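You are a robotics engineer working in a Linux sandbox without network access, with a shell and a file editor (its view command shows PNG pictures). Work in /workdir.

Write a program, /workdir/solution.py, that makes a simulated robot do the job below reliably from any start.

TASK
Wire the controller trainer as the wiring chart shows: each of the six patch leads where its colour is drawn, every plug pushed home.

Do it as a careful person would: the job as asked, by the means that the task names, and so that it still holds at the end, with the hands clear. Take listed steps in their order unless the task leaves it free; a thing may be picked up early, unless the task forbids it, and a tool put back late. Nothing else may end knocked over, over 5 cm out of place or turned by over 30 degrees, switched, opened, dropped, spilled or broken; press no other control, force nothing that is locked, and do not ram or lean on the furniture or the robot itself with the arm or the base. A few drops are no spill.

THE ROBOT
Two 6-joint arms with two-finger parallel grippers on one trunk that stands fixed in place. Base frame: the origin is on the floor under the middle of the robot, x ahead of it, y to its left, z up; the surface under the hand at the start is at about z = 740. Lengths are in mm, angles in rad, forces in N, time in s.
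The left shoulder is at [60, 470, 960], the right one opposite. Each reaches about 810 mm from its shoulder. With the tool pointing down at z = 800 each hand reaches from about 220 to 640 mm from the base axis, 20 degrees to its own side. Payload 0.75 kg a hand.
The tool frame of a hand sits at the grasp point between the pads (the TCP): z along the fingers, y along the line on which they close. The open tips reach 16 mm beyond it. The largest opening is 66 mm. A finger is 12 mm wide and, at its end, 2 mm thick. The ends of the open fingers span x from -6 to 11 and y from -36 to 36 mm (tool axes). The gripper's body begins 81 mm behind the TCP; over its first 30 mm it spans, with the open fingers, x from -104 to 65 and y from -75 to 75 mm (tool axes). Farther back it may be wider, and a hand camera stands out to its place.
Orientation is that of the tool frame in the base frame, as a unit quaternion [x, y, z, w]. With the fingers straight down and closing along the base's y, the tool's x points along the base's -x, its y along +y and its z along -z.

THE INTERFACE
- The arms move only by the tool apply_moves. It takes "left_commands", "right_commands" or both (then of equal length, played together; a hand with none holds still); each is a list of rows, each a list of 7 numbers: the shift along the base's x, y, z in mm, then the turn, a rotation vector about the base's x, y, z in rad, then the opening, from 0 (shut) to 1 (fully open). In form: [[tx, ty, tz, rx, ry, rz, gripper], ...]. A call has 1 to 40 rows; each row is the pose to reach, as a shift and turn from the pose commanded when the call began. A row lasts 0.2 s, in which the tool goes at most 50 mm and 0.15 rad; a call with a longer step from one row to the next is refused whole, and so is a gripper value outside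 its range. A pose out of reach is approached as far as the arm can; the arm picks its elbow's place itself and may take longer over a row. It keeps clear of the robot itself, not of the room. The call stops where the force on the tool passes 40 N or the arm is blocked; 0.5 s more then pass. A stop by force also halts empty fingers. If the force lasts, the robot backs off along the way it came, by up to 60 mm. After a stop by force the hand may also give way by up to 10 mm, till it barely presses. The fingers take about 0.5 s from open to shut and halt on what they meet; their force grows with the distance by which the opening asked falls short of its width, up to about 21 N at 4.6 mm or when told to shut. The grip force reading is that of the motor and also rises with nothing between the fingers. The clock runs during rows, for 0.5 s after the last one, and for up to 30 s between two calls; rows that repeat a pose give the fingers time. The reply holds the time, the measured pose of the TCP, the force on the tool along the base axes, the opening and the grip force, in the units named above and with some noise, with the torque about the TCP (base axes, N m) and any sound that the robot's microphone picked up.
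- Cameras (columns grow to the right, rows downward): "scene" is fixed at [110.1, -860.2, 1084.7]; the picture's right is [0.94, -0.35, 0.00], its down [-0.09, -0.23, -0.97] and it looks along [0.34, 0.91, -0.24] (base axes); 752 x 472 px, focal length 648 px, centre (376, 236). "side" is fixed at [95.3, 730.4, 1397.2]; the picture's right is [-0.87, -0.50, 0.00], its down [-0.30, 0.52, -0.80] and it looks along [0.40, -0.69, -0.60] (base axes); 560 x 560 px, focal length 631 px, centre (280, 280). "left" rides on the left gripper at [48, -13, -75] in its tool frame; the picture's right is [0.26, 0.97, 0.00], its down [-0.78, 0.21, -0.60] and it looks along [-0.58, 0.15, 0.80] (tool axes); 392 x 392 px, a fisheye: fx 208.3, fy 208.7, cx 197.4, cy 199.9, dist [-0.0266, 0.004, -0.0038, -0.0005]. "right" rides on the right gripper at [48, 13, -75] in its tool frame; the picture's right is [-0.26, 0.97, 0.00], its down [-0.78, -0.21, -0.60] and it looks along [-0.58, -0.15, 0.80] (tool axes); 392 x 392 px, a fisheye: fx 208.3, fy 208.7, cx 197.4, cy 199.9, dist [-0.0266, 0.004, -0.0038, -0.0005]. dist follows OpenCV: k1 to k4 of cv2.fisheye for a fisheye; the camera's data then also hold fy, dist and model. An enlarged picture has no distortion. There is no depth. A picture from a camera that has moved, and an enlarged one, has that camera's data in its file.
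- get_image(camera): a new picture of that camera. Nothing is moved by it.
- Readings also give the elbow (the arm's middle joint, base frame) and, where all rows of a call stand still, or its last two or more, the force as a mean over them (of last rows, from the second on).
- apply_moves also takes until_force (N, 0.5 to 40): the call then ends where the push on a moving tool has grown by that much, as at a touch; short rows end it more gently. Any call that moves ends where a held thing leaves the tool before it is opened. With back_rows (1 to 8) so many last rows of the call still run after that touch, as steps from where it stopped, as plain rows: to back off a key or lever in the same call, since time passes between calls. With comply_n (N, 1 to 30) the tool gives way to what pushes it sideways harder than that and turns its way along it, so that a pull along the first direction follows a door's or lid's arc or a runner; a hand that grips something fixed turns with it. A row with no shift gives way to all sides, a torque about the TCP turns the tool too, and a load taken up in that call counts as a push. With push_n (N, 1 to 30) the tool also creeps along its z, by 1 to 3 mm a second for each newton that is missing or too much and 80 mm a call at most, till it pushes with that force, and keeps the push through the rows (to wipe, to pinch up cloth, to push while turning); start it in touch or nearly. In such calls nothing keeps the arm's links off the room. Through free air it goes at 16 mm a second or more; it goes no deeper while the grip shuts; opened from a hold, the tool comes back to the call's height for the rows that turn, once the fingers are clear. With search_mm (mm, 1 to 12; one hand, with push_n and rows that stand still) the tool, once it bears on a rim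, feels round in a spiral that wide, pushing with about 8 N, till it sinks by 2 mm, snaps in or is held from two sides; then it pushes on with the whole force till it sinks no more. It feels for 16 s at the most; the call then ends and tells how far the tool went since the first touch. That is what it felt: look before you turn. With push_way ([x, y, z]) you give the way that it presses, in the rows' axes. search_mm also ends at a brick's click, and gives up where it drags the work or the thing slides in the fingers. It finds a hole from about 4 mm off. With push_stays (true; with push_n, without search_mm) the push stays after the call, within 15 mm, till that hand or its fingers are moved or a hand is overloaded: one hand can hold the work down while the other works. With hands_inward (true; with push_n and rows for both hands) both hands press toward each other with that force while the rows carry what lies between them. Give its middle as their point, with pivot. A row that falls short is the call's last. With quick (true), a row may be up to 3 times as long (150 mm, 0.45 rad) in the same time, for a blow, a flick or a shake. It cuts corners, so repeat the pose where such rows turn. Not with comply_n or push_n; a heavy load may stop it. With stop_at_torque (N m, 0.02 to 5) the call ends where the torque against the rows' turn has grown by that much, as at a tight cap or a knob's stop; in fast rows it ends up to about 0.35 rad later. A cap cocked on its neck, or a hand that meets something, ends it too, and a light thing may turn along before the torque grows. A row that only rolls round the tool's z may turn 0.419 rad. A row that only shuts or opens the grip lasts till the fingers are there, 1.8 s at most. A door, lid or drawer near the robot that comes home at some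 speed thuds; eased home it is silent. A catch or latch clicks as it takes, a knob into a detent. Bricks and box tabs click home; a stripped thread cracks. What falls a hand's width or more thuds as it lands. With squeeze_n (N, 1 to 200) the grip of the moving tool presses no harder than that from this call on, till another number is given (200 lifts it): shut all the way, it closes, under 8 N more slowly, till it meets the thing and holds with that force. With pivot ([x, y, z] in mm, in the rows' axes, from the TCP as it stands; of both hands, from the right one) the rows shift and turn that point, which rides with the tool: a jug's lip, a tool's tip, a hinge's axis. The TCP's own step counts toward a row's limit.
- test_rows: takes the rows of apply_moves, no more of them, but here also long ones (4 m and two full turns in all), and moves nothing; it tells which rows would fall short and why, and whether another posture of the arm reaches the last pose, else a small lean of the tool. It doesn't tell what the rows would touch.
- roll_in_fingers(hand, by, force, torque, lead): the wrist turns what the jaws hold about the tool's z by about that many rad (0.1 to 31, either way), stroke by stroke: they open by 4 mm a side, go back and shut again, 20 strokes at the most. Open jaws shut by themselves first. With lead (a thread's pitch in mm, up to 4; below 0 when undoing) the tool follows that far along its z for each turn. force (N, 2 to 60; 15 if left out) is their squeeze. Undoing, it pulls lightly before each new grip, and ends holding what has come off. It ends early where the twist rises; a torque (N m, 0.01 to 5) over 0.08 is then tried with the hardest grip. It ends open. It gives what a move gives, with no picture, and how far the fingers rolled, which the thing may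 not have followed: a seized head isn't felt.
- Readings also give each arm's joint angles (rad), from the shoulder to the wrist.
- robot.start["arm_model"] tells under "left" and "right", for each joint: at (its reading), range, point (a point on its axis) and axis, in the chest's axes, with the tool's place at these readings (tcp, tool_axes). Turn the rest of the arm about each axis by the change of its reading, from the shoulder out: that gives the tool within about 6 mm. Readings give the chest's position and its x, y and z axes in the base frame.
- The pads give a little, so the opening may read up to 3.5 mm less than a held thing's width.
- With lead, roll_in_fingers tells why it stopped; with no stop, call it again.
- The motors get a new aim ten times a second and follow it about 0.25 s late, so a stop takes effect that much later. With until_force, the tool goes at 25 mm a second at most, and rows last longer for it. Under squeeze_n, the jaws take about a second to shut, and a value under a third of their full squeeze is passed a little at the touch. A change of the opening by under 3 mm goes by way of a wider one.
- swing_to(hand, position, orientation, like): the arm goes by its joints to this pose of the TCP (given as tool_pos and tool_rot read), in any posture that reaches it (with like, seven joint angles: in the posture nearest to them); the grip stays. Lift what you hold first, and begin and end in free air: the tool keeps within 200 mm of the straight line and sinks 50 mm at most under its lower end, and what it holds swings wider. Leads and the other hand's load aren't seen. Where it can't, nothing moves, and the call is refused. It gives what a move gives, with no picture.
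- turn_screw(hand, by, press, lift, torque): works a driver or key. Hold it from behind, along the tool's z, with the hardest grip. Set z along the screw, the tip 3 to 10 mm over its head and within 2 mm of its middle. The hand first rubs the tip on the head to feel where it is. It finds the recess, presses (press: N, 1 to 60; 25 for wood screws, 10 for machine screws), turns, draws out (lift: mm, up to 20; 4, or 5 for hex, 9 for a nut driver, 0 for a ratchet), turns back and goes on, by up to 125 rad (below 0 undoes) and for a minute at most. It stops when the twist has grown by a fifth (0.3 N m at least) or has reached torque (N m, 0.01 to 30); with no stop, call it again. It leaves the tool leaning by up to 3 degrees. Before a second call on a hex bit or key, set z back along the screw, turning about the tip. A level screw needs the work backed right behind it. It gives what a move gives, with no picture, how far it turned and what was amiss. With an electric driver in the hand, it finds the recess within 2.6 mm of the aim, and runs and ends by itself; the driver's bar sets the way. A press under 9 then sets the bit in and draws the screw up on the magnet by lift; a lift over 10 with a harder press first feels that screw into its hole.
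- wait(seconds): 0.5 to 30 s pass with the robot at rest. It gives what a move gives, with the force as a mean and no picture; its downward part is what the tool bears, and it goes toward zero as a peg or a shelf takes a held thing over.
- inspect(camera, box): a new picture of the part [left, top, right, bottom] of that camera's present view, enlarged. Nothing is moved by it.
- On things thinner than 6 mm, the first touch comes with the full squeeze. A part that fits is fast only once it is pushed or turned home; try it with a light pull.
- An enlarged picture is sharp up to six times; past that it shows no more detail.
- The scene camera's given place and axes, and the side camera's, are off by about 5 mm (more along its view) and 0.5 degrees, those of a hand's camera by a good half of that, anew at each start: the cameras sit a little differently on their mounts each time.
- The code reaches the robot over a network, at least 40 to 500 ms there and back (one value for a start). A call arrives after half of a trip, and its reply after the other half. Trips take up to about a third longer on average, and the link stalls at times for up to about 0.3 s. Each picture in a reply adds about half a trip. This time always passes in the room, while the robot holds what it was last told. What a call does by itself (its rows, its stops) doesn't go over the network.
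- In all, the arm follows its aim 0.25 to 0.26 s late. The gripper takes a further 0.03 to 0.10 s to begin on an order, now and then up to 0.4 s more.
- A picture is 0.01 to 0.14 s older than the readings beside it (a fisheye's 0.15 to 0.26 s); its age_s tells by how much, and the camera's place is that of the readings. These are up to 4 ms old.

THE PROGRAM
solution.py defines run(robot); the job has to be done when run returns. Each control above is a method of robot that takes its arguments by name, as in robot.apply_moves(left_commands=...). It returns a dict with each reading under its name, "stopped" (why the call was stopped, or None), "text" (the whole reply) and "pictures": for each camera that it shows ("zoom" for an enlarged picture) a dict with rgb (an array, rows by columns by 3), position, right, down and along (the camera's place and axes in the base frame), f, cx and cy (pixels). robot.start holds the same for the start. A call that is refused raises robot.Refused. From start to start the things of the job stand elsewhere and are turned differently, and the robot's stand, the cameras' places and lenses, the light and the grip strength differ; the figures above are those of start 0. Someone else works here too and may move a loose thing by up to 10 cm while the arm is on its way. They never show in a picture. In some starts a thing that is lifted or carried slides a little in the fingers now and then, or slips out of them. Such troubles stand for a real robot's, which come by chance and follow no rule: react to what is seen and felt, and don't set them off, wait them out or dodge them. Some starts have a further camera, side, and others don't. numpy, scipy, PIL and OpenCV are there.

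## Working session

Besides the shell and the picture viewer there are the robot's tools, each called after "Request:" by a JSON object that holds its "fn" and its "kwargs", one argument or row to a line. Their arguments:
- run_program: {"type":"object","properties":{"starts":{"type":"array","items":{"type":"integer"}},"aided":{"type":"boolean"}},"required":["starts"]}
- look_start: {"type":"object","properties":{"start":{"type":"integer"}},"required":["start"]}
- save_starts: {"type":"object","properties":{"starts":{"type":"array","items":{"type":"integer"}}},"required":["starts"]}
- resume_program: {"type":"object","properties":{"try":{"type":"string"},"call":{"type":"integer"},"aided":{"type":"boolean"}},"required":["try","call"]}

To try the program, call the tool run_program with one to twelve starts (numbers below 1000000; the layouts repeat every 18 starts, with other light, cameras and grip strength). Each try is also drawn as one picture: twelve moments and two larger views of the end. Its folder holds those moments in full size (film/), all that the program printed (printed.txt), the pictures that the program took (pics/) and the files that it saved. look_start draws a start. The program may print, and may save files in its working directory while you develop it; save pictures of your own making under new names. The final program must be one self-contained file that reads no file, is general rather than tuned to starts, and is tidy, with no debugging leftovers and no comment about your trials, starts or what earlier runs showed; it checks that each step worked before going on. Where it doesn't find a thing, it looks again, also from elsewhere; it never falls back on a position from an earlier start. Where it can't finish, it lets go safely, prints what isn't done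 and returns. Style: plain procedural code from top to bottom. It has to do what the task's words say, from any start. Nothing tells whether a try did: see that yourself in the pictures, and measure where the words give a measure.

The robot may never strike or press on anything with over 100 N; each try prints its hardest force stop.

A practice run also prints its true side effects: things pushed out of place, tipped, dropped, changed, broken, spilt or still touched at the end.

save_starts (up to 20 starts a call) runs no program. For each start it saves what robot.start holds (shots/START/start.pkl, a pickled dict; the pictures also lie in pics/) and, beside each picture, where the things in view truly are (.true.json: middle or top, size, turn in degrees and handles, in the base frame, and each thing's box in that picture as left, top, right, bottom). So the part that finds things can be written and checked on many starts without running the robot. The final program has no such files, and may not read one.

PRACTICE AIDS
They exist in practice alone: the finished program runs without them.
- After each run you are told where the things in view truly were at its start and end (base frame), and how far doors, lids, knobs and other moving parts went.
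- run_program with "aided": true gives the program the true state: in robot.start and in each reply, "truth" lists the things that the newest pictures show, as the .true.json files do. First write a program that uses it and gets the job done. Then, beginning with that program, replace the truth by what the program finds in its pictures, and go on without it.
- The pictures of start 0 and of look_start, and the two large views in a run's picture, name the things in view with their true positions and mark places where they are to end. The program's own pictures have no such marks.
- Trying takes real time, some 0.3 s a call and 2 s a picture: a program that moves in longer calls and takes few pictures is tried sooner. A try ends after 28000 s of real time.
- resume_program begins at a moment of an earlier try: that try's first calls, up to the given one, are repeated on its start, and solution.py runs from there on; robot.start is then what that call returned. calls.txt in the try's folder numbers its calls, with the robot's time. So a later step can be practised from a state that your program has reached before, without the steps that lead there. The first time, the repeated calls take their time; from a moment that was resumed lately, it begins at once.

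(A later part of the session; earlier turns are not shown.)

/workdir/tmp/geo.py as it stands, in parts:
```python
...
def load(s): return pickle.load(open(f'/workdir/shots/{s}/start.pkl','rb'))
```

```bash
cd /workdir/dev; cat p4.py p5.py
```

```text
from p3 import *
#CUT


# ---------------------------------------------------------------- the chart

def locate_chart(view):
    """The pose of the panel's drawing on the chart, or None. The drawing is a little larger than the panel."""
    shrunk = dict(view, place=view["place"] / CHART_SCALE)
    panel = state["panel"][0]
    poses = [match_panel(shrunk, np.array([x, panel[1], table_z() + 146]) / CHART_SCALE,
                         about_z(yaw) @ about_y(-CHART_LEAN), (20, 170), 0)
             for x in panel[0] + np.arange(170, 400, 14) for yaw in np.arange(-0.4, 0.41, 0.1)]
    poses = [fit_rings(shrunk, *found)[:2] for found in sorted(poses, key=lambda found: -likeness(shrunk, *found))[:3]]
    middle, axes = max(poses, key=lambda found: likeness(shrunk, *found))
    state['note'].append(('chart',round(likeness(shrunk, middle, axes),2),(middle*CHART_SCALE).round(),np.degrees([heading(-axes[:,2]),np.arccos(axes[2,2])]).round()))
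    return (middle * CHART_SCALE, axes) if likeness(shrunk, middle, axes) > 0.5 else None


def read_dots(view, middle, axes):
    """The tints of the drawn sockets that are in sight, against the drawing as a whole."""
    image, mask = flatten(view, middle, axes * CHART_SCALE, (90, 130), 1)
    image = tints(image)
    image -= np.median(image[mask > 0], axis=0) + [-COLOURS["white"][0], -COLOURS["white"][1], 0]
    spots = [np.s_[int(x) + 87:int(x) + 94, int(y) + 127:int(y) + 134] for x, y, _ in SOCKETS]
    return {socket: np.median(image[spot], axis=(0, 1)) for socket, spot in enumerate(spots) if mask[spot].all()}


def pair_dots(dots):
    """The two sockets of each colour, or None if the dots' colours are not clear."""
    shares = np.array([share_of(colour, np.array([dots[socket] for socket in sorted(dots)])) for colour in COLOURS])
    ends, sockets = linear_sum_assignment(np.repeat(shares, 2, axis=0), maximize=True)
    state['note'].append(shares[ends // 2, sockets].round(2))
    if shares[ends // 2, sockets].min() < 0.35:
        return None
    return dict(zip(COLOURS, np.sort(sockets.reshape(-1, 2)).tolist()))


def read_chart(hand):
    """Finds the chart and reads which sockets each colour joins; None if it can't be read."""
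    target, dots = state["panel"][0] * FLAT + [260, 0, table_z() + 130], {}
    for attempt in range(8):
        park(OTHER[hand])
        options = view_poses(hand, target, 330, (0.9, 1.05, 1.2))
        if options and travel(hand, options[attempt // 2 * 3 % len(options)], table_z() + 200):
            view = look(hand, around(target, 250))
            found = locate_chart(view)
            if found:
                target, axes = found
                state["chart"] = target + axes @ CHART_MIDDLE, axes, CHART_HALF
                dots.update(read_dots(view, target, axes))
                wiring = len(dots) == len(SOCKETS) and pair_dots(dots)
                if wiring:
                    return wiring
        hand = OTHER[hand]
    return None
from p4 import *
#CUT


# ---------------------------------------------------------------- finding loose plugs

def body(plug):
    """The middle of a plug, which is given by its tip and the direction of its pin."""
    return plug[0] - 30 * plug[1]


def tail(plug):
    return plug[0] - 57 * plug[1]


def over_trainer(points, margin):
    middle, axes = state["panel"]
    return (np.abs((points - middle) @ axes - TRAINER_MIDDLE) < TRAINER_HALF + margin)[..., :2].all(-1)


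def rest_level(points):
    """The height of a plug's axis when it lies at a place, on the table or on the trainer."""
    return table_z() + 6.05 + TRAINER_HEIGHT * over_trainer(points, -3)


def likely_plugs(view, colour, middle, radius):
    """Candidates for loose plugs of a colour about a point, on the table and on the trainer."""
    found = []
    for level in {rest_level(point) for point in [*around(middle, radius), *around(middle, radius / 2), middle]}:
        found += [(score, (tip, pin)) for score, tip, pin in spot_plugs(view, colour, middle * FLAT + level * UP, radius)
                  if score > 0.4 and rest_level(tip - 30 * pin) == level]
    return sorted(found, key=lambda candidate: -candidate[0])


def at_rest(plug, eye):
    """Slides a plug along the line of sight till it bears on what is under it, unless it clearly hangs in the air."""
    tip, pin = plug
    points, sight = tip - PLUG[:, :1] * pin, body(plug) - eye
    gap = (points[:, 2] - PLUG[:, 1] * length(pin * FLAT) - rest_level(points) + 6.05).min()
    return (tip - sight * gap / sight[2] if gap < 0.04 * length(sight) else tip), pin


def confirm_plug(hand, colour, plug, known=False):
    """Takes a close picture of a loose plug and fits its outline; gives its exact pose, or None if it is not one."""
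    view = look(hand, around(body(plug), 45))
    eye = view["place"]
    firm = 0.002 * length(body(plug) - eye), 0.1
    options = [fit_plug(view, *plug, firm=firm) if known else (0, *plug)]
    spotted = [other for _, other in likely_plugs(view, colour, body(plug), 60)
               if length(np.cross(body(other) - body(plug), unit(body(plug) - eye))) < 22]
    guesses = (1, 0, 0), (1, 0.25, 0), (1, 0.5, 0), (1, 0, 9), (1, 0, -9), (1, 0.8, 0), (1, 1.1, 0), (-1, 0, 0), (-1, 0.7, 0)
    for other, (way, lean, slide) in itertools.product(spotted[:2], guesses):
        if max(option[0] for option in options) < 0.9:
            pin = turn(unit(np.cross(way * other[1], body(other) - eye)) * lean) @ (way * other[1])
            share, tip, pin = fit_plug(view, *at_rest((body(other) + (30 + slide) * pin, pin), eye), firm=firm)
            options.append((share - 0.1 * abs(pin[2]), tip, pin))
    share, *plug = max(options, key=lambda option: option[0])
    rested = at_rest(plug, eye)
    if share > 0.65:
        note_cables(view, body(rested), 40)
    log('confirm', colour, round(share, 2), body(rested), np.degrees(heading(plug[1])).round(), 'pitch', np.degrees(-np.arcsin(plug[1][2])).round(), 'slid', (rested[0]-plug[0])[2].round(1), view=view, plug=plug)
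    return rested if share > 0.65 else None


def view_spot(spot, radius):
    """Looks down on a place with the nearer hand that can; gives the picture, or None."""
    for hand in sorted(SIDE, key=lambda hand: length(spot - shoulder(hand)) + 0.3 * length(spot - pose(hand)[0])):
        options = view_poses(hand, spot, 300)
        if options:
            make_room(hand, spot)
            if travel(hand, options[0], table_z() + 180):
                view = look(hand, around(spot, radius))
                note_cables(view, spot, radius)
                return view
    return None


def make_room(hand, spot):
    """Parks the other hand unless it is well away from this one's work."""
    other = pose(OTHER[hand])[0]
    if SIDE[hand] * (min(spot, pose(hand)[0], key=lambda point: SIDE[hand] * point[1])[1] - other[1]) < 450:
        park(OTHER[hand])


def search_spots():
    """Places that together cover the table round the trainer."""
    middle = state["panel"][0] * FLAT + UP * (table_z() + 6)
    return [middle + [x, y, 0] for x, y in ((-60, 230), (70, 260), (70, 410), (-70, 410), (-150, 0), (-60, -230),
                                            (70, -260), (70, -410), (-70, -410), (60, 0), (-170, 180), (-170, -180))]


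def find_plugs(colour, count):
    """So many loose plugs of a colour: sought where they were last seen, then everywhere."""
    found = []
    hints = [body(plug) for plug in state["loose"].get(colour, [])]
    spots = ([np.mean(hints, axis=0)] if len(hints) > 1 and length(hints[0] - hints[1]) < 130 else []) + hints
    spots += sorted(search_spots(), key=lambda spot: min([length(spot - hint) for hint in hints], default=0))
    for spot in spots:
        if any(length(spot - body(plug)) < 15 for plug in found):
            continue
        view = view_spot(spot, 170)
        for _, plug in likely_plugs(view, colour, spot, 190)[:4] if view else []:
            if all(length(body(plug) - body(other)) > 11 for other in found):
                plug = confirm_plug(view["hand"], colour, plug)
                if plug and all(length(body(plug) - body(other)) > 9 for other in found):
                    found.append(plug)
            if len(found) == count:
                state["loose"][colour] = found
                return found
    state["loose"][colour] = found
    return found


def survey():
    """Looks the table over and notes where each lead's plugs seem to lie."""
    seen = {colour: [] for colour in COLOURS}
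    for spot in search_spots()[:9]:
        view = view_spot(spot, 190)
        for colour in COLOURS if view else []:
            seen[colour] += likely_plugs(view, colour, spot, 180)
    for colour, candidates in seen.items():
        plugs = []
        for _, plug in sorted(candidates, key=lambda candidate: -candidate[0]):
            if all(length(body(plug) - body(other)) > 18 for other in plugs):
                plugs.append(plug)
        state["loose"][colour] = plugs[:2]


def check_trainer(offset):
    """Looks at the trainer again, in case it has shifted, and strikes off plugs whose sockets show empty."""
    for reach, swing in ((30, 0.12), (130, 0.44), (130, 0.44)):
        view = view_spot(state["panel"][0] + offset, 130 + reach)
        offset = -offset
        if not view:
            continue
        middle, axes, shares, alike = locate_panel(view, *state["panel"], reach + 10, swing)
        log('tracked', middle - state['panel'][0], np.degrees(turn_of(axes @ state['panel'][1].T)), shares.sum().round(1), round(alike, 2), view=view, panel=(middle, axes))
        if alike > 0.38 and shares.sum() > 3 and axes[2, 2] > 0.995:
            sight = middle - view["place"]
            state["panel"] = middle + sight * (state["panel"][0] - middle)[2] / sight[2], about_z(heading(axes[:, 0]))
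            state["stirred"] = False
            image, mask = flatten(view, middle + 8 * UP, axes, (90, 130), 1)
            for socket, share in socket_shares(tints(image), mask, state["seated"]).items():
                if shares[socket] > 0.88 and share < 0.2:
                    log('doubt', socket, share)
                    del state["seated"][socket]
            return True
    return False


def socket_shares(image, mask, colours):
    """How much the middles of some sockets show the colours given for them, in a flattened picture of the panel."""
    image = image - np.median(image[mask > 0], axis=0) + [*COLOURS["white"][:2], 0]
    return {socket: share_of(colour, image[int(x) + 88:int(x) + 93, int(y) + 128:int(y) + 133] + [0, 0, 0.3 * (colour == "white")]).mean()
            for socket, colour in colours.items() for x, y, _ in [SOCKETS[socket]]}


# ---------------------------------------------------------------- planning grasps

class Grasp(NamedTuple):
    angle: float  # from the fingers to the pin
    flip: float  # the turn about the fingers
    roll: float = 0  # about the plug
    skew: float = 0  # by which the closing fingers swing the plug
    shift: float = 0  # by which they push it sideways


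def grasp_gap(grasp):
    """Rolled fingers open less, so that the lower one does not keep the other from the plug."""
    return GRASP_GAP - 20 * abs(grasp.roll)


def swung(plug, skew, shift=0):
    """A lying plug after it has swung about the place where it is gripped, and slid sideways."""
    pin = about_z(skew) @ plug[1]
    return plug[0] + GRIP_AT * (pin - plug[1]) + shift * about_z(heading(pin))[:, 1], pin


def grasp_pose(plug, grasp):
    """The tool pose that holds a loose plug; the fingertips go down to what it lies on, unless it stands well up."""
    tip, pin = swung(plug, grasp.skew, grasp.shift)
    axes = (about_z(heading(pin)) @ about_y(-np.arcsin(pin[2])) @ turn([grasp.roll, 0, 0])
            @ about_y(np.pi / 2 + grasp.angle) @ about_z(grasp.flip))
    place = tip - GRIP_AT * pin - axes @ PAD
    return place * FLAT + UP * max(floor_height(plug, axes, grasp_gap(grasp)), place[2] - 5), axes


def floor_height(plug, axes, gap):
    """The tool's height when the open fingertips touch what a plug lies on."""
    return rest_level(plug[0] - GRIP_AT * plug[1]) - 6.05 - (hand_points("left", gap)[:4] @ axes[2]).min()


def way_out(hand, place, axes, gap):
    """The direction in which the open hand comes to a grasp and leaves it, or None: along the fingers if there is room."""
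    points = place + hand_points(hand, gap)[8:] @ axes.T
    needed = min(free_space(points).min(), 12) - 1
    for way in (-axes[:, 2], unit(UP - axes[:, 2]), UP):
        if (way[2] > 0.5 and joint_room(inverse(hand, place + 60 * way, axes)) > 0.02
                and free_space(np.vstack([points + back * way for back in (20, 40, 65)])).min() > needed):
            return way
    return None


def pinches(plug, place, axes):
    """How many of the fingers would sweep a cable in, as they close on a plug that lies on the table."""
    frame = about_z(heading(plug[1]))
    along, across = ((state["cables"][:, :2] - (plug[0] - GRIP_AT * plug[1])[:2]) @ frame[:2, :2]).T
    own = state["cables"][:, 2] == list(COLOURS).index(state["colour"])
    beside = across[(np.abs(along) < 10) & (np.abs(across) < 16) & (np.abs(across) > np.where(own, 12, 6))]
    tips = hand_points("left", 12)[:4] @ axes.T
    return sum((side * beside > 0).sum() > 4 and place[2] + tips[side * tips @ frame[:, 1] > 0, 2].min(initial=99) < table_z() + 5
               for side in (1, -1))


def grasp_cost(hand, plug, grasp, margin=1.0):
    """How awkward a grasp is; infinite where the arm can't do it."""
    (place, axes), gap = grasp_pose(plug, grasp), grasp_gap(grasp)
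    q = inverse(hand, place, axes)
    if joint_room(q) < 0.06 * margin:
        return np.inf
    free = clearance(hand, q, gap, skip=8)
    if free > 0 and not over_trainer(plug[0] - GRIP_AT * plug[1], -3):
        free = min(free, free_space(place + hand_points(hand, gap)[:8] @ axes.T).min() + 3)
    if free < 5 * margin or way_out(hand, place, axes, gap) is None:
        return np.inf
    end_on = abs(unit(place + axes @ mount(hand, 0)[0] - body(plug)) @ plug[1]) > 0.75
    return (bending(grasp) + 4 * max(0, 0.25 - joint_room(q)) + max(0, 20 - free) / 10 + end_on
            + among_arches(hand, q, gap) / 15 + 4 * pinches(plug, place, axes))


def bending(grasp):
    """The cost of a grasp's being other than square."""
    return 3 * abs(grasp.roll) + 12 * grasp.roll ** 2 + 3 * abs(grasp.skew) + abs(grasp.shift) / 4


def best_grasp(hand, plug, angle, flip, margin=1.0):
    """The best grasp at this angle and turn of the fingers, with its cost. One that has failed here costs more."""
    best = np.inf, None
    near_wall = over_trainer(body(plug), 30)
    grasps = [Grasp(angle, flip, *rest) for rest in itertools.product(
        (0, -0.15, 0.15, -0.3, 0.3), (0, -0.17, 0.17, -0.33, 0.33), (0, -3.5, 3.5, -7, 7) if near_wall else (0,))]
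    if joint_room(inverse(hand, *grasp_pose(plug, grasps[0]))) > -0.5:
        for grasp in sorted(grasps, key=bending):
            if bending(grasp) < best[0]:
                best = min(best, (grasp_cost(hand, plug, grasp, margin), grasp), key=lambda option: option[0])
    failures = sum(other == hand and failed.flip == flip and abs(failed.angle - angle) < 0.4 and length(spot - body(plug)) < 20
                   for other, failed, spot in state["failed"])
    return best[0] + 2.5 * failures, best[1]


def socket_place(socket):
    middle, axes = state["panel"]
    return middle + axes @ SOCKETS[socket]


def upright_pose(held, point, bearing):
    """The tool pose that puts a held plug's tip at a point, pin down, with the fingers pointing along a bearing."""
    axes = turn_onto(held[1], -UP)
    axes = about_z(bearing - heading(axes[:, 2])) @ axes
    return point - axes @ held[0], axes


def best_bearing(hand, socket, held, margin=1.0, shunned=()):
    """The best direction from which a hand plugs into a socket, with its cost."""
    point, options = socket_place(socket), [(np.inf, 0)]
    taken = np.reshape([socket_place(other) for other in state["seated"]], (-1, 3))
    for bearing in np.arange(-2.4, 2.41, 0.08):
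        low, high = (inverse(hand, *upright_pose(held, point + height * UP, bearing)) for height in (-14, 70))
        room = min(joint_room(low), joint_room(high))
        if room > 0.05 * margin:
            eye = camera_pose(hand, low, np.r_[np.zeros(6), state["offsets"][hand][6:]])[0]
            free = clearance(hand, low, RELEASE_GAP, skip=8)
            hidden = free_space(np.linspace(eye, point + 20 * UP, 12)[1:-2]).min() < 6
            if free > 4 * margin:
                cables = np.maximum(0, 1 - length((taken - eye) * FLAT) / 120).sum()
                cost = 4 * max(0, 0.35 - room) + max(0, 18 - free) / 5 + hidden + 0.2 * abs(low[3]) + 1.5 * cables
                options.append((cost + sum(max(0, 1 - 3 * abs(bearing - other)) for other in shunned), bearing))
    return min(options)


def socket_costs(socket):
    """For each hand and each angle of the grasp, how awkward it is to plug into a socket."""
    return {(hand, angle): best_bearing(hand, socket, (PAD + GRIP_AT * pin, pin))[0] + 4 * abs(angle - READY_ANGLE)
            for hand in SIDE for angle in READY_ANGLES for pin in [about_y(angle)[:, 2]]}


def plan_direct(plug, costs):
    """The cost, the hand and the grasp to take a plug straight to the socket whose costs are given."""
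    best = np.inf, None, None
    for (hand, angle), socket_cost in sorted(costs.items(), key=lambda item: item[1]):
        if socket_cost < best[0]:
            cost, grasp = best_grasp(hand, plug, angle, np.pi)
            best = min(best, (cost + socket_cost, hand, grasp), key=lambda option: option[0])
    return best


def plan_picks(plug):
    """All ways to pick a plug up: their costs, hands and grasps."""
    for margin in (1, 0.2):
        picks = [(*best_grasp(hand, plug, angle, flip, margin), hand) for hand in SIDE for flip in (0, np.pi)
                 for angle in np.radians([50, 65, 90, 115, 130])]
        if min(pick[0] for pick in picks) < 8:
            break
    return [(cost, hand, grasp) for cost, grasp, hand in picks if grasp]


def staging_places():
    """Plug poses on the table before and beside the trainer."""
    middle, axes = state["panel"]
    spots = [(x, y) for x in (-130, -150, -170) for y in range(-240, 241, 40)]
    spots += [(x, side * y) for x in (-90, -50, -10, 30, 70) for y in (185, 210, 235, 260) for side in (1, -1)]
    return [(middle + axes @ [x, y, 6.05 - TRAINER_HEIGHT] + 30 * pin, pin)
            for x, y in spots for pin in (about_z(angle)[:, 0] for angle in np.arange(-5, 6) * 0.35)]


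def drag_cost(place, partner):
    """How badly a plug that is laid at a place drags its loose partner, draws the cable over the trainer or crowds it."""
    apart = length((tail(place) - tail(partner)) * FLAT)
    return (max(0, apart - 260) / 30 + 3 * over_trainer(np.linspace(tail(place), tail(partner), 12), 5).any()
            + max(0, 90 - length(body(place) - body(partner))) / 15)


def plan_move(plug, picks, costs, anchor, partner):
    """The cost, the hand, the grasp and the place to lay a plug down, so that it can be plugged in from there.

    Its tail is to stay near the anchor, which is the lead's first socket, and clear of the other leads.
    """
    takers = {hand: min((cost, angle) for (other, angle), cost in costs.items() if other == hand and angle > READY_ANGLE - 0.1)
              for hand in SIDE}
    cables = KDTree(state["cables"][state["cables"][:, 2] != list(COLOURS).index(state["colour"]), :2])
    places = []
    for place in staging_places():
        strain = length((tail(place) - anchor) * FLAT) - SLACK
        room = free_space(np.array([place[0], place[0] - 75 * place[1]])).min()
        if room < 15 or strain > 25:
            continue
        crowd = max(0, 36 - cables.query([place[0][:2], body(place)[:2], tail(place)[:2]], 5)[0][:, -1].min()) / 9
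        edge = max(0, -(body(place) - state["panel"][0]) @ state["panel"][1][:, 0] - 150) / 25
        outward = unit((tail(place) - anchor) * FLAT)
        spring = 0.25 * np.cross(place[1], outward)[2]
        ready = min([9] + [cost + grasp_cost(hand, swung(place, spring), Grasp(angle, np.pi))
                           for hand, (cost, angle) in takers.items() if cost < np.inf])
        tried = sum(max(0, 2 - length(place[0] - other[0]) / 30) for other in state["tried"])
        places.append((ready + crowd + edge + tried + (drag_cost(place, partner) if partner else 0)
                       + max(0, strain + 25) / 15 + max(0, 45 - room) / 20
                       + abs(wrap(heading(place[1]) - heading(plug[1]))) / 2 + (1 - place[1] @ outward) / 3, place))
    best = np.inf, None, None, None
    for cost, place in sorted(places, key=lambda option: option[0]):
        for pick_cost, hand, grasp in picks:
            if cost + pick_cost < best[0]:
                total = cost + pick_cost + grasp_cost(hand, place, Grasp(*grasp[:2]))
                best = min(best, (total, hand, grasp, place), key=lambda option: option[0])
    return best
```

```bash
cd /workdir/dev; cat p6.py; cat wrapper.py rec.py k1.py; cp wrapper.py ../solution.py
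```

```text
from p5 import *
#CUT


# ---------------------------------------------------------------- handling plugs

def holding(hand):
    return 9.5 < width(hand) < 12.6


def in_room(hand, held):
    """A held plug's pose in the room, from its pose in the tool frame."""
    place, axes = pose(hand)
    return place + axes @ held[0], axes @ held[1]


def in_hand(hand, plug):
    """A plug's pose in the tool frame, centred between the pads."""
    place, axes = pose(hand)
    return (plug[0] - place) @ axes * [1, 0, 1], unit(plug[1] @ axes * [1, 0, 1])


def lower(hand, place, axes):
    """Comes straight down to a pose, so that the fingertips just bear on what may be under them."""
    for _ in range(3):
        glide(hand, place + 7 * UP, axes, step=6)
        if length((pose(hand)[0] - place) * FLAT) < 1.7:
            break
    for _ in range(3):
        glide(hand, place - 2 * UP, axes, step=4)
        if pose(hand)[0][2] - place[2] < 1.5 or state["reading"][hand + "_ft_force"][2] > 4 or state["reading"]["stopped"]:
            break


def withdraw(hand):
    """Opens the fingers a little and draws them away from a plug."""
    set_gap(hand, max(state["gap"][hand], RELEASE_GAP, min(width(hand) + 10, 35) if not state["gap"][hand] else 0))
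    place, axes = pose(hand)
    way = way_out(hand, place, axes, state["gap"][hand])
    glide(hand, place + 40 * (UP if way is None else way) + 12 * UP, step=10)


def pick(hand, plug, grasp):
    """Picks up a loose plug; gives its pose in the tool frame, or None."""
    state["failed"].append((hand, grasp, body(plug)))
    make_room(hand, body(plug))
    place, axes = grasp_pose(plug, grasp)
    way = way_out(hand, place, axes, grasp_gap(grasp))
    set_gap(hand, grasp_gap(grasp))
    if not travel(hand, inverse(hand, place + 65 * way, axes), table_z() + 160):
        return None
    for back in (45, 26):
        glide(hand, place + back * way, axes, step=8)
        plug = confirm_plug(hand, state["colour"], plug, True) or plug
        grasp = best_grasp(hand, plug, *grasp[:2], 0.2)[1]
        if not grasp:
            log('regrasp None')
            return None
        place, axes = grasp_pose(plug, grasp)
        way = way_out(hand, place, axes, grasp_gap(grasp))
    if grasp_gap(grasp) != state["gap"][hand]:
        set_gap(hand, grasp_gap(grasp))
    lower(hand, place, axes)
    error = pose(hand)[0] - place
    log('down', error @ about_z(heading(plug[1])), np.degrees(turn_of(axes.T @ pose(hand)[1])), state["reading"][hand + "_ft_force"], 'grasp', np.degrees(grasp[:4]).round(), grasp.shift, 'pinch', pinches(plug, place, axes))
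    if length(error) < 7:
        set_gap(hand, 0)
        place, axes = pose(hand)
        above = place[2] - floor_height(plug, axes, grasp_gap(grasp))
        tip, pin = swung(plug, grasp.skew, grasp.shift)
        held = in_hand(hand, (tip + UP * (above if above < 2 and not grasp.roll else 0), pin))
        log('grip', width(hand), held[0], np.degrees(np.arctan2(held[1][0], held[1][2])).round())
        if holding(hand):
            glide(hand, place + 55 * UP)
        if holding(hand):
            state["failed"].pop()
            return held
    log('lost', width(hand))
    state["stirred"] = True
    withdraw(hand)
    return None


def see_held(hand, held, known):
    """Measures how a plug sits in the fingers. A known pose is kept unless the plug has clearly slid."""
    place, axes = pose(hand)
    tip, pin = in_room(hand, held)
    view = look(hand, around(tip - 12 * pin, 24))
    options = [fit_plug(view, tip + along * pin + across * axes[:, 1], pin, last=30, firm=(0.4, 0.3))
               for along, across in ((0, 0), (4, 0), (-4, 0), (0, 2.5), (0, -2.5))]
    kept = fit_plug(view, tip, pin, last=30, reaches=(0.7, 0.7), firm=(2, 2))[0]
    options.append((kept + 0.25 if known else 0.5, tip, pin))
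    share, tip, pin = max(options, key=lambda option: option[0])
    log('held', round(kept, 2), round(max(o[0] for o in options[:-1]), 2), (tip - place) @ axes, np.degrees(np.arctan2(pin @ axes[:, 0], pin @ axes[:, 2])).round(1), np.degrees(pin @ axes[:, 1]).round(1), view=view, plug=(tip, pin))
    return (tip - place) @ axes, pin @ axes


def lay_down(hand, held, plug, grasp):
    """Lays a held plug down at a pose; gives the pose in which it was left."""
    make_room(hand, body(plug))
    place, axes = grasp_pose(plug, Grasp(*grasp[:2]))
    if travel(hand, inverse(hand, place + 40 * UP, axes), table_z() + 110):
        glide(hand, place + 3 * UP, axes, step=8)
    laid = in_room(hand, held)
    log('laid', width(hand), body(laid))
    withdraw(hand)
    state["tried"].append(plug)
    return laid[0] * FLAT + UP * rest_level(body(laid)), unit(laid[1] * FLAT)


def see_socket(hand, socket, reach):
    """Where a socket is, as the hand's camera sees it now; None if the panel can't be made out."""
    middle, axes = state["sighted"]
    view = look(hand, around(middle + axes @ SOCKETS[socket], reach))
    middle, axes, shares = fit_rings(view, middle, axes, reaches=(5, 3, 2) if reach > 60 else (3, 2, 1.5), stiff=0.05)
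    log('socket', shares[socket].round(2), shares.sum().round(1), middle + axes @ SOCKETS[socket] - socket_place(socket), np.degrees(turn_of(axes @ state['panel'][1].T)), view=view, panel=(middle, axes))
    if shares[socket] < 0.3 and shares.sum() < 1.5:
        return None
    state["sighted"] = middle, axes
    return middle + axes @ SOCKETS[socket]


def aim(hand, held, socket, bearing):
    """Brings a held plug's tip down to just over its socket; gives the plug's pose in the fingers, or None."""
    target, sightings = socket_place(socket), 0
    for height in (45, 22, 8, 5, 4, 4):
        glide(hand, *upright_pose(held, target + height * UP, bearing), step=8)
        seen = see_socket(hand, socket, 90 if height > 30 else 45) if height > 6 else None
        if seen is not None:
            target, sightings = seen, sightings + 1
        if not holding(hand) or height < 30 and not sightings:
            return None
        if height > 20:
            held = see_held(hand, held, True)
        tip, pin = in_room(hand, held)
        log('aim', height, (tip - target) @ about_z(bearing), np.degrees(pin[:2]))
        if height < 10 and length((tip - target) * FLAT) < 0.8 and tip[2] - target[2] < 9:
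            break
    state["stirred"] |= length((target - socket_place(socket)) * FLAT) > 4
    return held if length((tip - target) * FLAT) < 3 else None


def push(hand, force, **search):
    """Pushes a held plug down; tells whether it has been heard to snap in."""
    send(hand, [read_pose(hand)] * 3, push_n=force, push_way=[0, 0, -1], **search)
    log('push', force, (in_room(hand, state['held'])[0] - state['target']), width(hand), state['reading'][hand + '_ft_force'], [x[:70] for x in state["reading"]["text"].split('\n') if x.startswith(('the ', 'heard'))])
    return state["snapped"]


def push_home(hand, held, socket):
    """Feels a plug into its socket and pushes it home; tells whether it is in."""
    def sunk(plug):
        return in_room(hand, plug)[0][2] < socket_place(socket)[2] - 7

    state["snapped"] = False
    state['held'], state['target'] = held, socket_place(socket)#DBG
    if push(hand, 18, search_mm=4) or sunk(held) and push(hand, 24):
        return True
    state["stirred"] = True
    state['robot'].shot(f'miss{socket}')#DBG
    if not sunk(see_held(hand, held, True)):
        return False
    set_gap(hand, RELEASE_GAP)
    set_gap(hand, 0)
    if holding(hand) and not push(hand, 24):
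        state["unsure"].add(socket)
    return holding(hand)


def plug_in(hand, held, socket):
    """Carries a held plug to its socket and pushes it home; tells whether it is in, and how it sits in the fingers."""
    bearings, state["sighted"] = [], state["panel"]
    while holding(hand) and len(bearings) < 2:
        held = see_held(hand, held, False)
        cost, bearing = best_bearing(hand, socket, held, 0.3, bearings)
        log('bearing', hand, socket, round(cost, 1), np.degrees(bearing).round())
        make_room(hand, socket_place(socket))
        above = inverse(hand, *upright_pose(held, socket_place(socket) + 70 * UP, bearing))
        if cost == np.inf or not travel(hand, above, table_z() + 160):
            break
        aimed = aim(hand, held, socket, bearing)
        if aimed and push_home(hand, aimed, socket):
            return True, aimed
        state["stirred"] = True
        bearings.append(bearing)
        glide(hand, pose(hand)[0] + 55 * UP, step=8)
    return False, held


# ---------------------------------------------------------------- the job

def carry(plug, partner, hand, grasp, place, held=None):
    """Takes a plug, which may be held already, to another place on the table."""
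    log('move', hand, grasp and np.degrees(grasp[:4]).round(), place and body(place), place and np.degrees(heading(place[1])).round())
    held = hand and (held or pick(hand, plug, grasp))
    if held:
        state["loose"][state["colour"]] = [lay_down(hand, held, place, grasp)] + ([partner] if partner else [])


def advance(colour, sockets):
    """Takes one step with a lead: plugs one end in, or lays it where it is easier to take."""
    empty = [socket for socket in sockets if socket not in state["seated"]]
    plugs = find_plugs(colour, len(empty))
    if not plugs:
        log('none found')
        state["stirred"] = True
        return
    socket, costs = empty[0], socket_costs(empty[0])
    anchor = socket_place(min(sockets, key=lambda socket: socket in empty))
    options = []
    for plug, partner in zip(plugs, plugs[::-1] if len(plugs) > 1 else [None]):
        strain = length((tail(partner) - anchor) * FLAT) - SLACK if partner else 0
        cramp = max(0, 40 - free_space(body(partner)[None])[0]) / 12 if partner else 0
        cost, hand, grasp = plan_direct(plug, costs)
        rank = min(cost, 20) + cramp + (10 + strain / 50 if strain > 0 else strain / 100)
        options.append((rank, cost, strain, hand, grasp, plug, partner))
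    _, cost, strain, hand, grasp, plug, partner = min(options, key=lambda option: option[0])
    log('plan', colour, socket, {h: round(float(costs[h, READY_ANGLE]), 1) for h in SIDE}, round(cost, 1), round(strain), hand, grasp and np.degrees(grasp[:4]).round())
    if strain > 0 and len(state["tried"]) < 4:
        move = plan_move(partner, plan_picks(partner), socket_costs(empty[1]), anchor, plug)[1:]
        if move[0]:
            return carry(partner, plug, *move)
    if cost > min(costs.values()) + 3 + len(state["tried"]):
        move = plan_move(plug, plan_picks(plug), costs, anchor, partner)[1:]
        if move[0] or not hand:
            return carry(plug, partner, *move)
    held = hand and pick(hand, plug, grasp)
    if not held:
        return
    home, held = plug_in(hand, held, socket)
    if home:
        state["seated"][socket] = colour
        state["loose"][colour] = [partner] if partner else []
    elif holding(hand):
        grasp = Grasp(np.arctan2(held[1][0], held[1][2]), np.pi)
        move = plan_move(plug, [(0, hand, grasp)], costs, anchor, partner)[1:]
        return carry(plug, partner, hand, grasp, move[2] or plug, held)
    withdraw(hand)


def wire(colour, sockets):
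    """Works at one lead till both its plugs are in. One that must come round the trainer goes into the near row first."""
    middle, axes = state["panel"]
    side = sum((body(plug) - middle) @ axes[:, 1] for plug in state["loose"][colour])
    sockets = sockets[::-1] if side * SOCKETS[sockets[0], 1] < 0 else sockets
    state.update(colour=colour, tried=[], failed=[])
    for k in range(10):
        if state["stirred"]:
            check_trainer(20 * unit([0, side, 0]))
        if all(socket in state["seated"] for socket in sockets) or state["reading"]["time_s"] > TIME_LIMIT:
            break
        advance(colour, sockets)
        state['robot'].shot(f'{colour}{k}'); state['robot'].wait(seconds=0.5); state['robot'].snap(f'{colour} {k} {len(state["seated"])}')#DBG
    state["stirred"] = True


def wire_trainer():
    """Does the whole job; tells what is left undone."""
    if not (find_trainer() or find_trainer()):
        return ["the trainer was not found"]
    log('trainer', state['panel'][0], state.get('rms'))
    wiring = read_chart(min(SIDE, key=lambda hand: length(pose(hand)[0] - state["panel"][0])))
    if not wiring:
        return ["the wiring chart could not be read"]
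    state['note'].clear()
    survey()
    state['wiring'] = wiring; state['robot'].wait(seconds=0.5); state['robot'].snap('surveyed')#DBG
    for _ in range(3):
        for colour in sorted(wiring, key=lambda colour: (abs(SOCKETS[wiring[colour][0], 1]), wiring[colour][0])):
            if any(socket not in state["seated"] for socket in wiring[colour]):
                wire(colour, wiring[colour])
        seen = [check_trainer(np.array([0, 70 * side, 0])) for side in (1, -1)]
        if len(state["seated"]) == len(SOCKETS) or state["reading"]["time_s"] > TIME_LIMIT:
            break
    return ([f"no {colour} plug is in socket {socket + 1}" for colour in wiring for socket in wiring[colour]
             if socket not in state["seated"]]
            + [f"the plug in socket {socket + 1} was not heard to snap home" for socket in state["unsure"]]
            + ["the finished wiring could not be checked by eye"] * (not any(seen)))


def let_go(hand):
    """Puts down what a hand may still hold, and parks it."""
    if not state["gap"][hand]:
        place = pose(hand)[0]
        glide(hand, place * FLAT + UP * (rest_level(place) + 25), until_force=15)
        withdraw(hand)
    park(hand)


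def run(robot):
    begin(robot)
    state['logger'] = robot.logger#DBG
    try:
        undone = wire_trainer()
    except robot.Refused as refusal:
        undone = [f"{len(SOCKETS) - len(state['seated'])} plugs, as the robot refused a move: {refusal}"]
    for hand in SIDE:
        let_go(hand)
    print("Not done: " + "; ".join(undone) if undone else "All six leads are plugged in as the chart shows.")
import sys, pickle, os, time, glob, traceback; sys.path.insert(0,'/workdir/dev')
import p6
from rec import Rec, restore
def run(robot):
    robot=Rec(robot)
    try: p6.run(robot); robot.shot('end')
    except Exception: p6.log(traceback.format_exc()); print(traceback.format_exc()[-300:])
    finally: print(len(p6.state['seated']),round(robot.t),round(time.process_time())); robot.save()
import pickle, numpy as np, cv2, os, time
np.set_printoptions(precision=1,suppress=True,linewidth=250)
class Rec:
    def __init__(s,robot): s.r=robot; s.start=robot.start; s.Refused=robot.Refused; s.log=[]; s.truth=robot.start.get('truth'); s.n=0; s.k=0; s.t=0; s.cams={c:dict({k:x for k,x in v.items() if k!='rgb'},size=v['rgb'].shape[:2]) for c,v in robot.start.get('pictures',{}).items() if c in('scene','side')}
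    def __getattr__(s,name):
        def f(**kw):
            r=getattr(s.r,name)(**kw); s.n+=1; s.t=r.get('time_s',s.t)
            s.log.append((name,kw,{k:v for k,v in r.items() if k!='pictures'}))
            if r.get('truth'): s.truth=r['truth']
            if r.get('stopped'): s.logger('STOPPED',r['stopped'])
            return r
        return f
    def logger(s,*a,view=None,plug=None,panel=None):
        import p3
        tag=''
        if view is not None:
            s.k+=1; tag=f' #{s.k}'; os.makedirs('dbg',exist_ok=True)
            pickle.dump((view,plug,panel),open(f'dbg/{s.k:03d}.pkl','wb'))
        for n in p3.state['note']: a=a+('NOTE',n)
        p3.state['note'].clear()
        with open('log.txt','a') as f: print(f'[{s.n} {s.t:.0f}s{tag}]',*a,file=f)
    def snap(s,name):
        import p3
        p3.state['cams']=s.cams
        pickle.dump({k:v for k,v in p3.state.items() if k not in('robot','reading','logger','views','sightings')},open(f'state_{s.n}.pkl','wb')); s.logger('=====',name)
    def shot(s,label):
        import p3
        m=p3.state['panel'][0]; ims=[]
        for cam in ('scene','side'):
            c=s.cams.get(cam)
            if not c: continue
            d=m+[-20,0,10]-np.array(c['position']); z=d@c['along']; u,v=c['cx']+c['f']*(d@c['right'])/z,c['cy']+c['f']*(d@c['down'])/z; h=c['f']*250/z
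            H,W=c['size']; box=[max(0,int(u-h)),max(0,int(v-h*.7)),min(W,int(u+h)),min(H,int(v+h*.7))]
            im=s.inspect(camera=cam,box=box)['pictures']['zoom']['rgb'][...,::-1]; os.makedirs('dbg',exist_ok=True); cv2.imwrite(f'dbg/shot_{s.n:04d}_{cam}_{label}.jpg',im)
    def save(s): pickle.dump(({k:v for k,v in s.start.items() if k!='pictures'},s.log),open('calls.pkl','wb'))
def restore(robot):
    """when resumed: load the state saved at the same robot time in an earlier run of this start"""
    import p3,glob
    t=robot.start.get('time_s',99)
    if t<1: return False
    start=os.getcwd().split('_start')[1]; want=open('/workdir/dev/resume.txt').read().split()
    f=[f'/workdir/runs/{w.split(":")[0]}/state_{w.split(":")[1]}.pkl' for w in want if w.split(':')[0].endswith('_start'+start)][0]
    p3.state.update(pickle.load(open(f,'rb'))); robot.n=int(f.split('state_')[1][:-4]); robot.t=t
    import json
    cams={c:json.load(open(g)) for c in ('left','right','scene','side') for g in glob.glob(os.path.dirname(f)+f'/pics/000_{c}.json')}
    if 'left' not in p3.state['lens']: p3.state['lens']={h:([cams[h]['cx'],cams[h]['cy']],cams[h]['f'],392) for h in ('left','right')}
    if 'cams' in p3.state: robot.cams=p3.state['cams']
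    else: robot.cams={c:dict(v,size=(472,752) if c=='scene' else (560,560)) for c,v in cams.items() if c in('scene','side')}; p3.state['cams']=robot.cams
    p3.state['reading']=robot.wait(seconds=0.5)
    return True
import pickle,numpy as np,sys
from p1 import *
np.set_printoptions(precision=3,suppress=True,linewidth=220)
def jac(hand,q):
    p,a=forward(hand,q); J=[]
    for d in np.eye(6)*1e-5:
        p2,a2=forward(hand,q+d); J.append(np.r_[(p2-p)/1000,turn_of(a2@a.T)]/1e-5)
    return np.array(J).T
if __name__=='__main__':
  for st in (0,2,3,5,8,9,14):
    start,log=pickle.load(open(f'/workdir/runs/016_start{st}/calls.pkl','rb'))
    D={h:[] for h in SIDE}; prev=None
    for name,kw,r in log:
        if name!='apply_moves': continue
        h='left' if 'left_commands' in kw else 'right'; row=np.array(kw[h+'_commands'][-1])
        if prev and not r['stopped'] and 'push_n' not in kw and len(prev[1].get(h+'_commands',[]))!=40 and 'push_n' not in prev[1]:
            state['reading']=prev[2]; p,a=read_pose(h); state['reading']=r
            q=read_joints(h); qc=inverse(h,p+row[:3],turn(row[3:6])@a,q); W=np.r_[r[h+'_ft_force'],r[h+'_wrist_torque']]
            D[h].append(np.r_[qc-q,-jac(h,q).T@W])
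        prev=name,kw,r
    for h in SIDE:
        d=np.array(D[h]); 
        if len(d)<5: continue
        print(st,h,len(d),'K',np.array([np.polyfit(d[:,i],d[:,6+i],1)[0] for i in range(6)]).round(0),'r',np.array([np.corrcoef(d[:,i],d[:,6+i])[0,1] for i in range(6)]).round(2),'sd',d[:,:6].std(0),d[:,6:].std(0).round(2))
```

```bash
cd /workdir/dev; cat brief.py; python brief.py 016_start14 | cut -c1-230; python brief.py 016_start9 | cut -c1-230
```

```text
import re,sys,glob
for f in sorted(glob.glob(f'/workdir/runs/{sys.argv[1]}/log.txt')):
    print('==',f.split('/')[-2]); cur=[]; t0=0
    for l in open(f):
        m=re.match(r'\[(\d+) (\d+)s(?: #(\d+))?\] (\w+|=====)(.*)',l)
        if not m: cur.append(l.strip()[:100]); continue
        n,t,k,w,rest=m.groups(); rest=re.sub(r'\s+',' ',rest).replace('[ ','[').strip()
        if w=='plan':
            x=rest.split('}')[1].split(); cur.append(f"P{rest.split()[1]}(c{x[0]} s{x[1]} {x[2][0]})")
        elif w=='move':
            v=re.findall(r'-?\d+\.?\d*',rest); cur.append('M'+(f"{rest[0]}{float(v[0]):.0f}>{float(v[4]):.0f},{float(v[5]):.0f}@{float(v[7]):.0f}" if v else '-'))
        elif w=='confirm':
            x=rest.split(); p=float(rest.split('pitch ')[1].split()[0]); cur.append(('x'+k if float(x[1])<=.65 else 'c'+(f'{p:.0f}' if abs(p)>8 else '')))
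        elif w=='tracked':
            v=list(map(float,re.findall(r'-?\d+\.?\d*',rest)))
            if abs(v[0])+abs(v[1])>4 or v[-1]<.39 or v[-2]<3: cur.append(f'T({v[0]:.0f},{v[1]:.0f},{v[5]:.0f}deg,{v[-2]},{v[-1]})')
        elif w=='peck': cur.append('k'+rest.split()[0])
        elif w=='grip': cur.append('G'+rest.split()[0])
        elif w=='down':
            v=list(map(float,re.findall(r'-?\d+\.?\d*',rest)))
            if sum(a*a for a in v[:3])>16: cur.append(f'DOWN{v[:3]}'.replace(' ',''))
        elif w=='push': cur.append('SNAP' if 'snap' in rest else 'z'+re.findall(r'-?\d+\.?\d*',rest)[3].split('.')[0])
        elif w=='STOPPED' and 'sank' not in rest and 'felt' not in rest and 'search' not in rest: cur.append('!'+n+rest.split('): ')[-1][:22].replace(' ','_'))
        elif w=='laid' and float(rest.split()[0])<9: cur.append('LAID-EMPTY')
        elif w in('lost','none','regrasp','shifted','doubt','Traceback','sweep','unplug','tug'): cur.append(w+rest[:25])
        elif w=='=====':
            s=' '.join(cur); s=re.sub(r'(x\d+)( x\d+)+( x\d+)',lambda m:m.group(1)+'..'+m.group(3).strip(),s)
            print(f' {n} +{int(t)-t0}s {rest}: {s}'[:230]); cur=[]; t0=int(t)
        if 'joint path' in rest: cur.append('JP')
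    if cur: print('  ',' '.join(cur)[:600])
== 016_start14
 57 +169s surveyed: 
 96 +63s yellow 0 1: c c P2(c1.5 s-83 l) c c G11.0 z-13 z-13 z-13
 120 +48s yellow 1 1: c16 P8(c3.4 s0 l) Ml50>384,93@0 c19 c20 G11.2
 138 +24s yellow 2 1: c P8(c2.4 s0 l) c c !130the_force_on_the_tool_ !131the_force_on_the_tool_ !132the_force_on_the_tool_ !133the_force_on_the_tool_ DOWN[-19.0,5.5,25.2] lost22.5
 161 +53s yellow 3 1: c P8(c3.0 s0 r) c c DOWN[1.3,9.3,8.7] lost23.0
 184 +43s yellow 4 1: T(2,-15,4deg,7.1,0.96) c P8(c4.9 s0 r) Ml115>284,-37@80 c c G11.2
 216 +55s yellow 5 2: c P8(c1.2 s0 r) c c G11.0 SNAP
 249 +61s black 0 3: c c P3(c1.3 s-5 r) c JP c G11.0 SNAP
 279 +51s black 1 4: c11 P7(c1.1 s0 r) c12 c12 G11.0 SNAP
 303 +47s blue 0 4: c c P1(c0.9 s128 l) Ml90>330,147@60 c c G11.0
 326 +36s blue 1 4: c c P1(c0.5 s15 l) Ml90>375,75@0 c c G11.5
 358 +51s blue 2 5: c c P1(c0.5 s-61 l) c c G11.0 SNAP
 379 +42s blue 3 5: c P9(c6.3 s0 r) Ml115>371,125@20 c c G11.0
 411 +57s blue 4 6: c P9(c2.1 s0 r) c c G11.0 SNAP
 434 +42s white 0 6: c c P4(c0.4 s87 r) Mr115>321,-274@-40 c c G11.0
 472 +62s white 1 7: c x93 x94 c P4(c0.2 s-21 r) c JP c G11.0 JP SNAP
 496 +44s white 2 7: x104 c P11(cinf s0 N) Mr130>408,-368@-40 x106 JP c !485the_force_on_the_tool_ G11.0
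 527 +53s white 3 8: c P11(c1.3 s0 r) c c G11.0 SNAP
 583 +113s red 0 8: x119 c14 x121 P6(c4.5 s0 r) JP Mr90>281,2@-80 c15 c15 G11.0 !578the_arm_was_blocked;_t
 664 +149s red 1 9: T(-3,2,0deg,5.0,0.64) c42 x126 x127 c42 x129 x130 P6(c2.7 s0 l) c41 c40 G11.0 z-3 SNAP
 700 +75s red 2 9: x147 c P0(c10.6 s0 r) Mr115>287,125@-100 c c11 G11.0
 728 +39s red 3 9: x151..x155 c P0(c6.2 s0 l) Ml65>491,88@-100 x157 !718the_force_on_the_tool_ x158 !720the_force_on_the_tool_ !721the_force_on_the_tool_ !722the_force_on_the_tool_ !723the_force_on_the_tool_ DOWN[-10.9,20.2,48.0] 
 757 +51s red 4 9: T(16,86,-1deg,1.0,0.17) T(-107,190,12deg,3.9,0.86) x161 c P0(c5.7 s0 l) Ml65>335,308@-100 c c DOWN[1.1,6.8,8.3] lost23.5
 781 +41s red 5 9: c P0(c6.2 s0 l) Ml90>331,308@-100 c c G12.2
 811 +48s red 6 10: c P0(c2.0 s0 l) c c G11.5 SNAP
 834 +48s green 0 10: c c P10(c3.5 s53 l) Ml90>257,286@100 c c G11.0
 859 +56s green 1 10: c JP c P10(c4.1 s21 l) Ml90>296,298@80 c JP c G11.0 JP
 884 +51s green 2 10: c c P10(c7.8 s35 l) Ml130>341,286@40 c JP c G11.0 JP
 909 +41s green 3 10: c10 c P10(c6.1 s49 l) Ml115>265,262@60 c c G11.0
 920 +17s green 4 10: c19 c15 P10(c5.8 s-9 l) c regraspNone
 940 +26s green 5 10: c c P10(c6.4 s38 l) c c G5.5 lost5.5
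 965 +49s green 6 10: c c P10(cinf s36 N) Ml115>341,286@60 c c G11.2
 991 +42s green 7 10: c x208 x209 c P10(cinf s16 N) Ml130>265,262@60 c c G11.0 JP
 1015 +37s green 8 10: c12 x214 c P10(c10.5 s3 l) Ml115>296,-115@80 c12 c12 G11.2
 1078 +140s green 9 11: c18 x219 JP P10(c3.8 s0 r) c20 JP c20 G11.0 SNAP
   !1079the_arm_was_blocked;_t !1080the_arm_was_blocked;_t JP !1081the_arm_was_blocked;_t T(-28,-12,-3deg,1.1,0.16) T(39,-93,20deg,5.9,0.74)
== 016_start9
 55 +167s surveyed: 
 90 +69s yellow 0 1: c c P2(c0.7 s-71 l) c c G10.8 SNAP
 111 +40s yellow 1 1: c P8(c4.0 s0 l) Ml90>441,221@0 c c G11.1
 143 +52s yellow 2 2: c P8(c1.4 s0 l) c c G11.1 SNAP
 177 +68s black 0 3: c c P3(c0.6 s-67 r) c c G11.1 SNAP
 198 +44s black 1 3: c17 P7(c6.2 s0 r) Mr115>454,-226@0 c17 c17 G11.1
 231 +58s black 2 4: c P7(c4.1 s0 r) c c G10.8 SNAP
 256 +54s blue 0 4: c c P1(c0.2 s23 l) Ml90>483,243@0 c c G11.1
 290 +56s blue 1 5: c c P1(c0.2 s-68 l) c c G11.1 SNAP
 311 +43s blue 2 5: c P9(c4.6 s0 l) Ml90>402,224@0 c c G10.8
 341 +53s blue 3 6: c P9(c2.2 s0 l) c c G11.1 SNAP
 367 +53s white 0 6: c c P4(c0.9 s90 r) Mr90>336,-193@60 c c G10.8
 404 +59s white 1 7: c x79 x80 c P4(c0.5 s-35 r) c c G11.1 SNAP
 425 +38s white 2 7: x90 c P11(cinf s0 N) Mr90>454,-225@0 c x93 G11.1
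 445 +31s white 3 7: c P11(c2.7 s0 r) c c G9.6 !440the_held_thing_left_th lost0.0
 478 +58s white 4 8: c P11(c2.7 s0 r) c c G10.8 SNAP
 502 +49s red 0 8: c c P6(c2.9 s135 r) Mr130>260,-98@-80 c c G10.8
 526 +40s red 1 8: c x113 c P6(c5.3 s-8 r) Mr115>253,103@-80 c c G11.1
 571 +77s red 2 9: c x118 c P6(c3.0 s-40 l) c c G11.1 z-15 z-15 z-28
 594 +54s red 3 9: c P0(cinf s0 N) Ml90>484,269@0 c JP c DOWN[1.9,-3.7,3.4] G0.0 lost0.0
 617 +32s red 4 9: c P0(c11.6 s0 l) Ml90>441,221@-100 c c DOWN[-7.5,-12.0,18.2] lost23.1
 639 +39s red 5 9: JP c P0(c11.9 s0 l) Ml90>484,268@0 c c DOWN[1.7,-3.5,6.9] lost21.6
 662 +36s red 6 9: c P0(c11.9 s0 l) Ml65>440,221@-100 c c DOWN[-7.2,-5.7,26.4] lost23.1
 683 +40s red 7 9: c P0(c12.0 s0 l) Ml90>484,269@0 c c DOWN[2.6,-4.2,5.1] lost21.3
 707 +45s red 8 9: c P0(c11.9 s0 l) Ml65>441,221@-100 c c G10.2 !702the_held_thing_left_th lost0.0
 730 +35s red 9 9: c P0(c14.5 s0 l) Ml65>441,221@-100 c x156 DOWN[-10.2,-8.5,25.2] lost23.1
 753 +44s green 0 9: c c P10(c1.1 s81 l) Ml130>259,181@80 c c G10.8
 786 +62s green 1 10: c JP c P10(c3.6 s-2 l) c c G11.1 SNAP
 818 +60s green 2 10: x172..x174 nonefound
 835 +40s green 3 10: c P5(c6.4 s0 r) Mr65>457,-200@80 !827the_force_on_the_tool_ JP c c regraspNone
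 861 +65s green 4 10: c P5(c6.4 s0 r) Mr65>457,-200@80 !844the_force_on_the_tool_ JP c c G10.8 !854the_held_thing_left_th LAID-EMPTY
 894 +71s green 5 10: x184 nonefound
 941 +89s green 6 11: x186 c20 P5(c4.9 s0 r) c20 c20 G10.8 SNAP
 979 +81s red 0 11: x198 x199 nonefound
 1015 +78s red 1 11: x201 x202 nonefound
 1050 +74s red 2 11: x204 x205 nonefound
```

```bash
cd /workdir/dev; cat > t5.py <<'E'
import pickle,glob,sys,collections,os
for d in sorted(glob.glob(f'/workdir/runs/{sys.argv[1]}_start*')):
    start,log=pickle.load(open(d+'/calls.pkl','rb'))
    c=collections.Counter(n for n,_,_ in log); h=collections.Counter(r.get('heard') for _,_,r in log if r.get('heard'))
    rows=sum(len(k.get('left_commands',k.get('right_commands',[]))) for n,k,_ in log)
    print(os.path.basename(d),dict(c),rows,max(r.get('time_s',0) for _,_,r in log),dict(h), round((os.path.getmtime(d+'/calls.pkl')-os.path.getmtime(d+'/dbg/001.pkl'))/60))
E
python t5.py 016; ls /workdir/runs/016_start0 | head -30; du -sh /workdir/runs; df -h /workdir | tail -1
```

```text
016_start0 {'apply_moves': 587, 'inspect': 414, 'wait': 33} 6868 2071.7 {'snap': 9} 60
016_start1 {'apply_moves': 466, 'inspect': 292, 'wait': 27} 4995 1620.8 {'snap': 10} 54
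016_start11 {'apply_moves': 414, 'inspect': 270, 'wait': 21} 4629 1363.8 {'snap': 10} 44
016_start12 {'apply_moves': 501, 'inspect': 354, 'wait': 25} 5669 1954.5 {'snap': 10} 57
016_start14 {'apply_moves': 638, 'inspect': 419, 'wait': 35} 7143 2054.8 {'snap': 10, 'pop': 1, 'thud, thud': 1} 67
016_start2 {'apply_moves': 513, 'inspect': 352, 'wait': 26} 5785 1860.1 {'snap': 8, 'thud': 1} 58
016_start3 {'apply_moves': 483, 'inspect': 302, 'wait': 26} 5362 1628.3 {'snap': 11} 47
016_start4 {'apply_moves': 475, 'inspect': 297, 'wait': 25} 5153 1670.9 {'snap': 11} 52
016_start5 {'apply_moves': 458, 'inspect': 305, 'wait': 22} 4906 1703.6 {'snap': 9} 54
016_start7 {'apply_moves': 514, 'inspect': 318, 'wait': 27} 5868 1865.6 {'snap': 10} 55
016_start8 {'apply_moves': 583, 'inspect': 381, 'wait': 30} 6001 1837.4 {'snap': 7} 62
016_start9 {'apply_moves': 618, 'inspect': 407, 'wait': 36} 7108 2080.9 {'snap': 10, 'thud': 1} 60
calls.pkl
calls.txt
dbg
film
film.png
log.txt
pics
printed.txt
solution.py
state_1025.pkl
state_127.pkl
state_162.pkl
state_182.pkl
state_215.pkl
state_241.pkl
state_275.pkl
state_292.pkl
state_315.pkl
state_344.pkl
state_371.pkl
state_407.pkl
state_438.pkl
state_456.pkl
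state_488.pkl
state_514.pkl
state_556.pkl
state_587.pkl
state_601.pkl
state_62.pkl
state_621.pkl
17G	/workdir/runs
/dev/vda        252G   18G   64G  22% /
```

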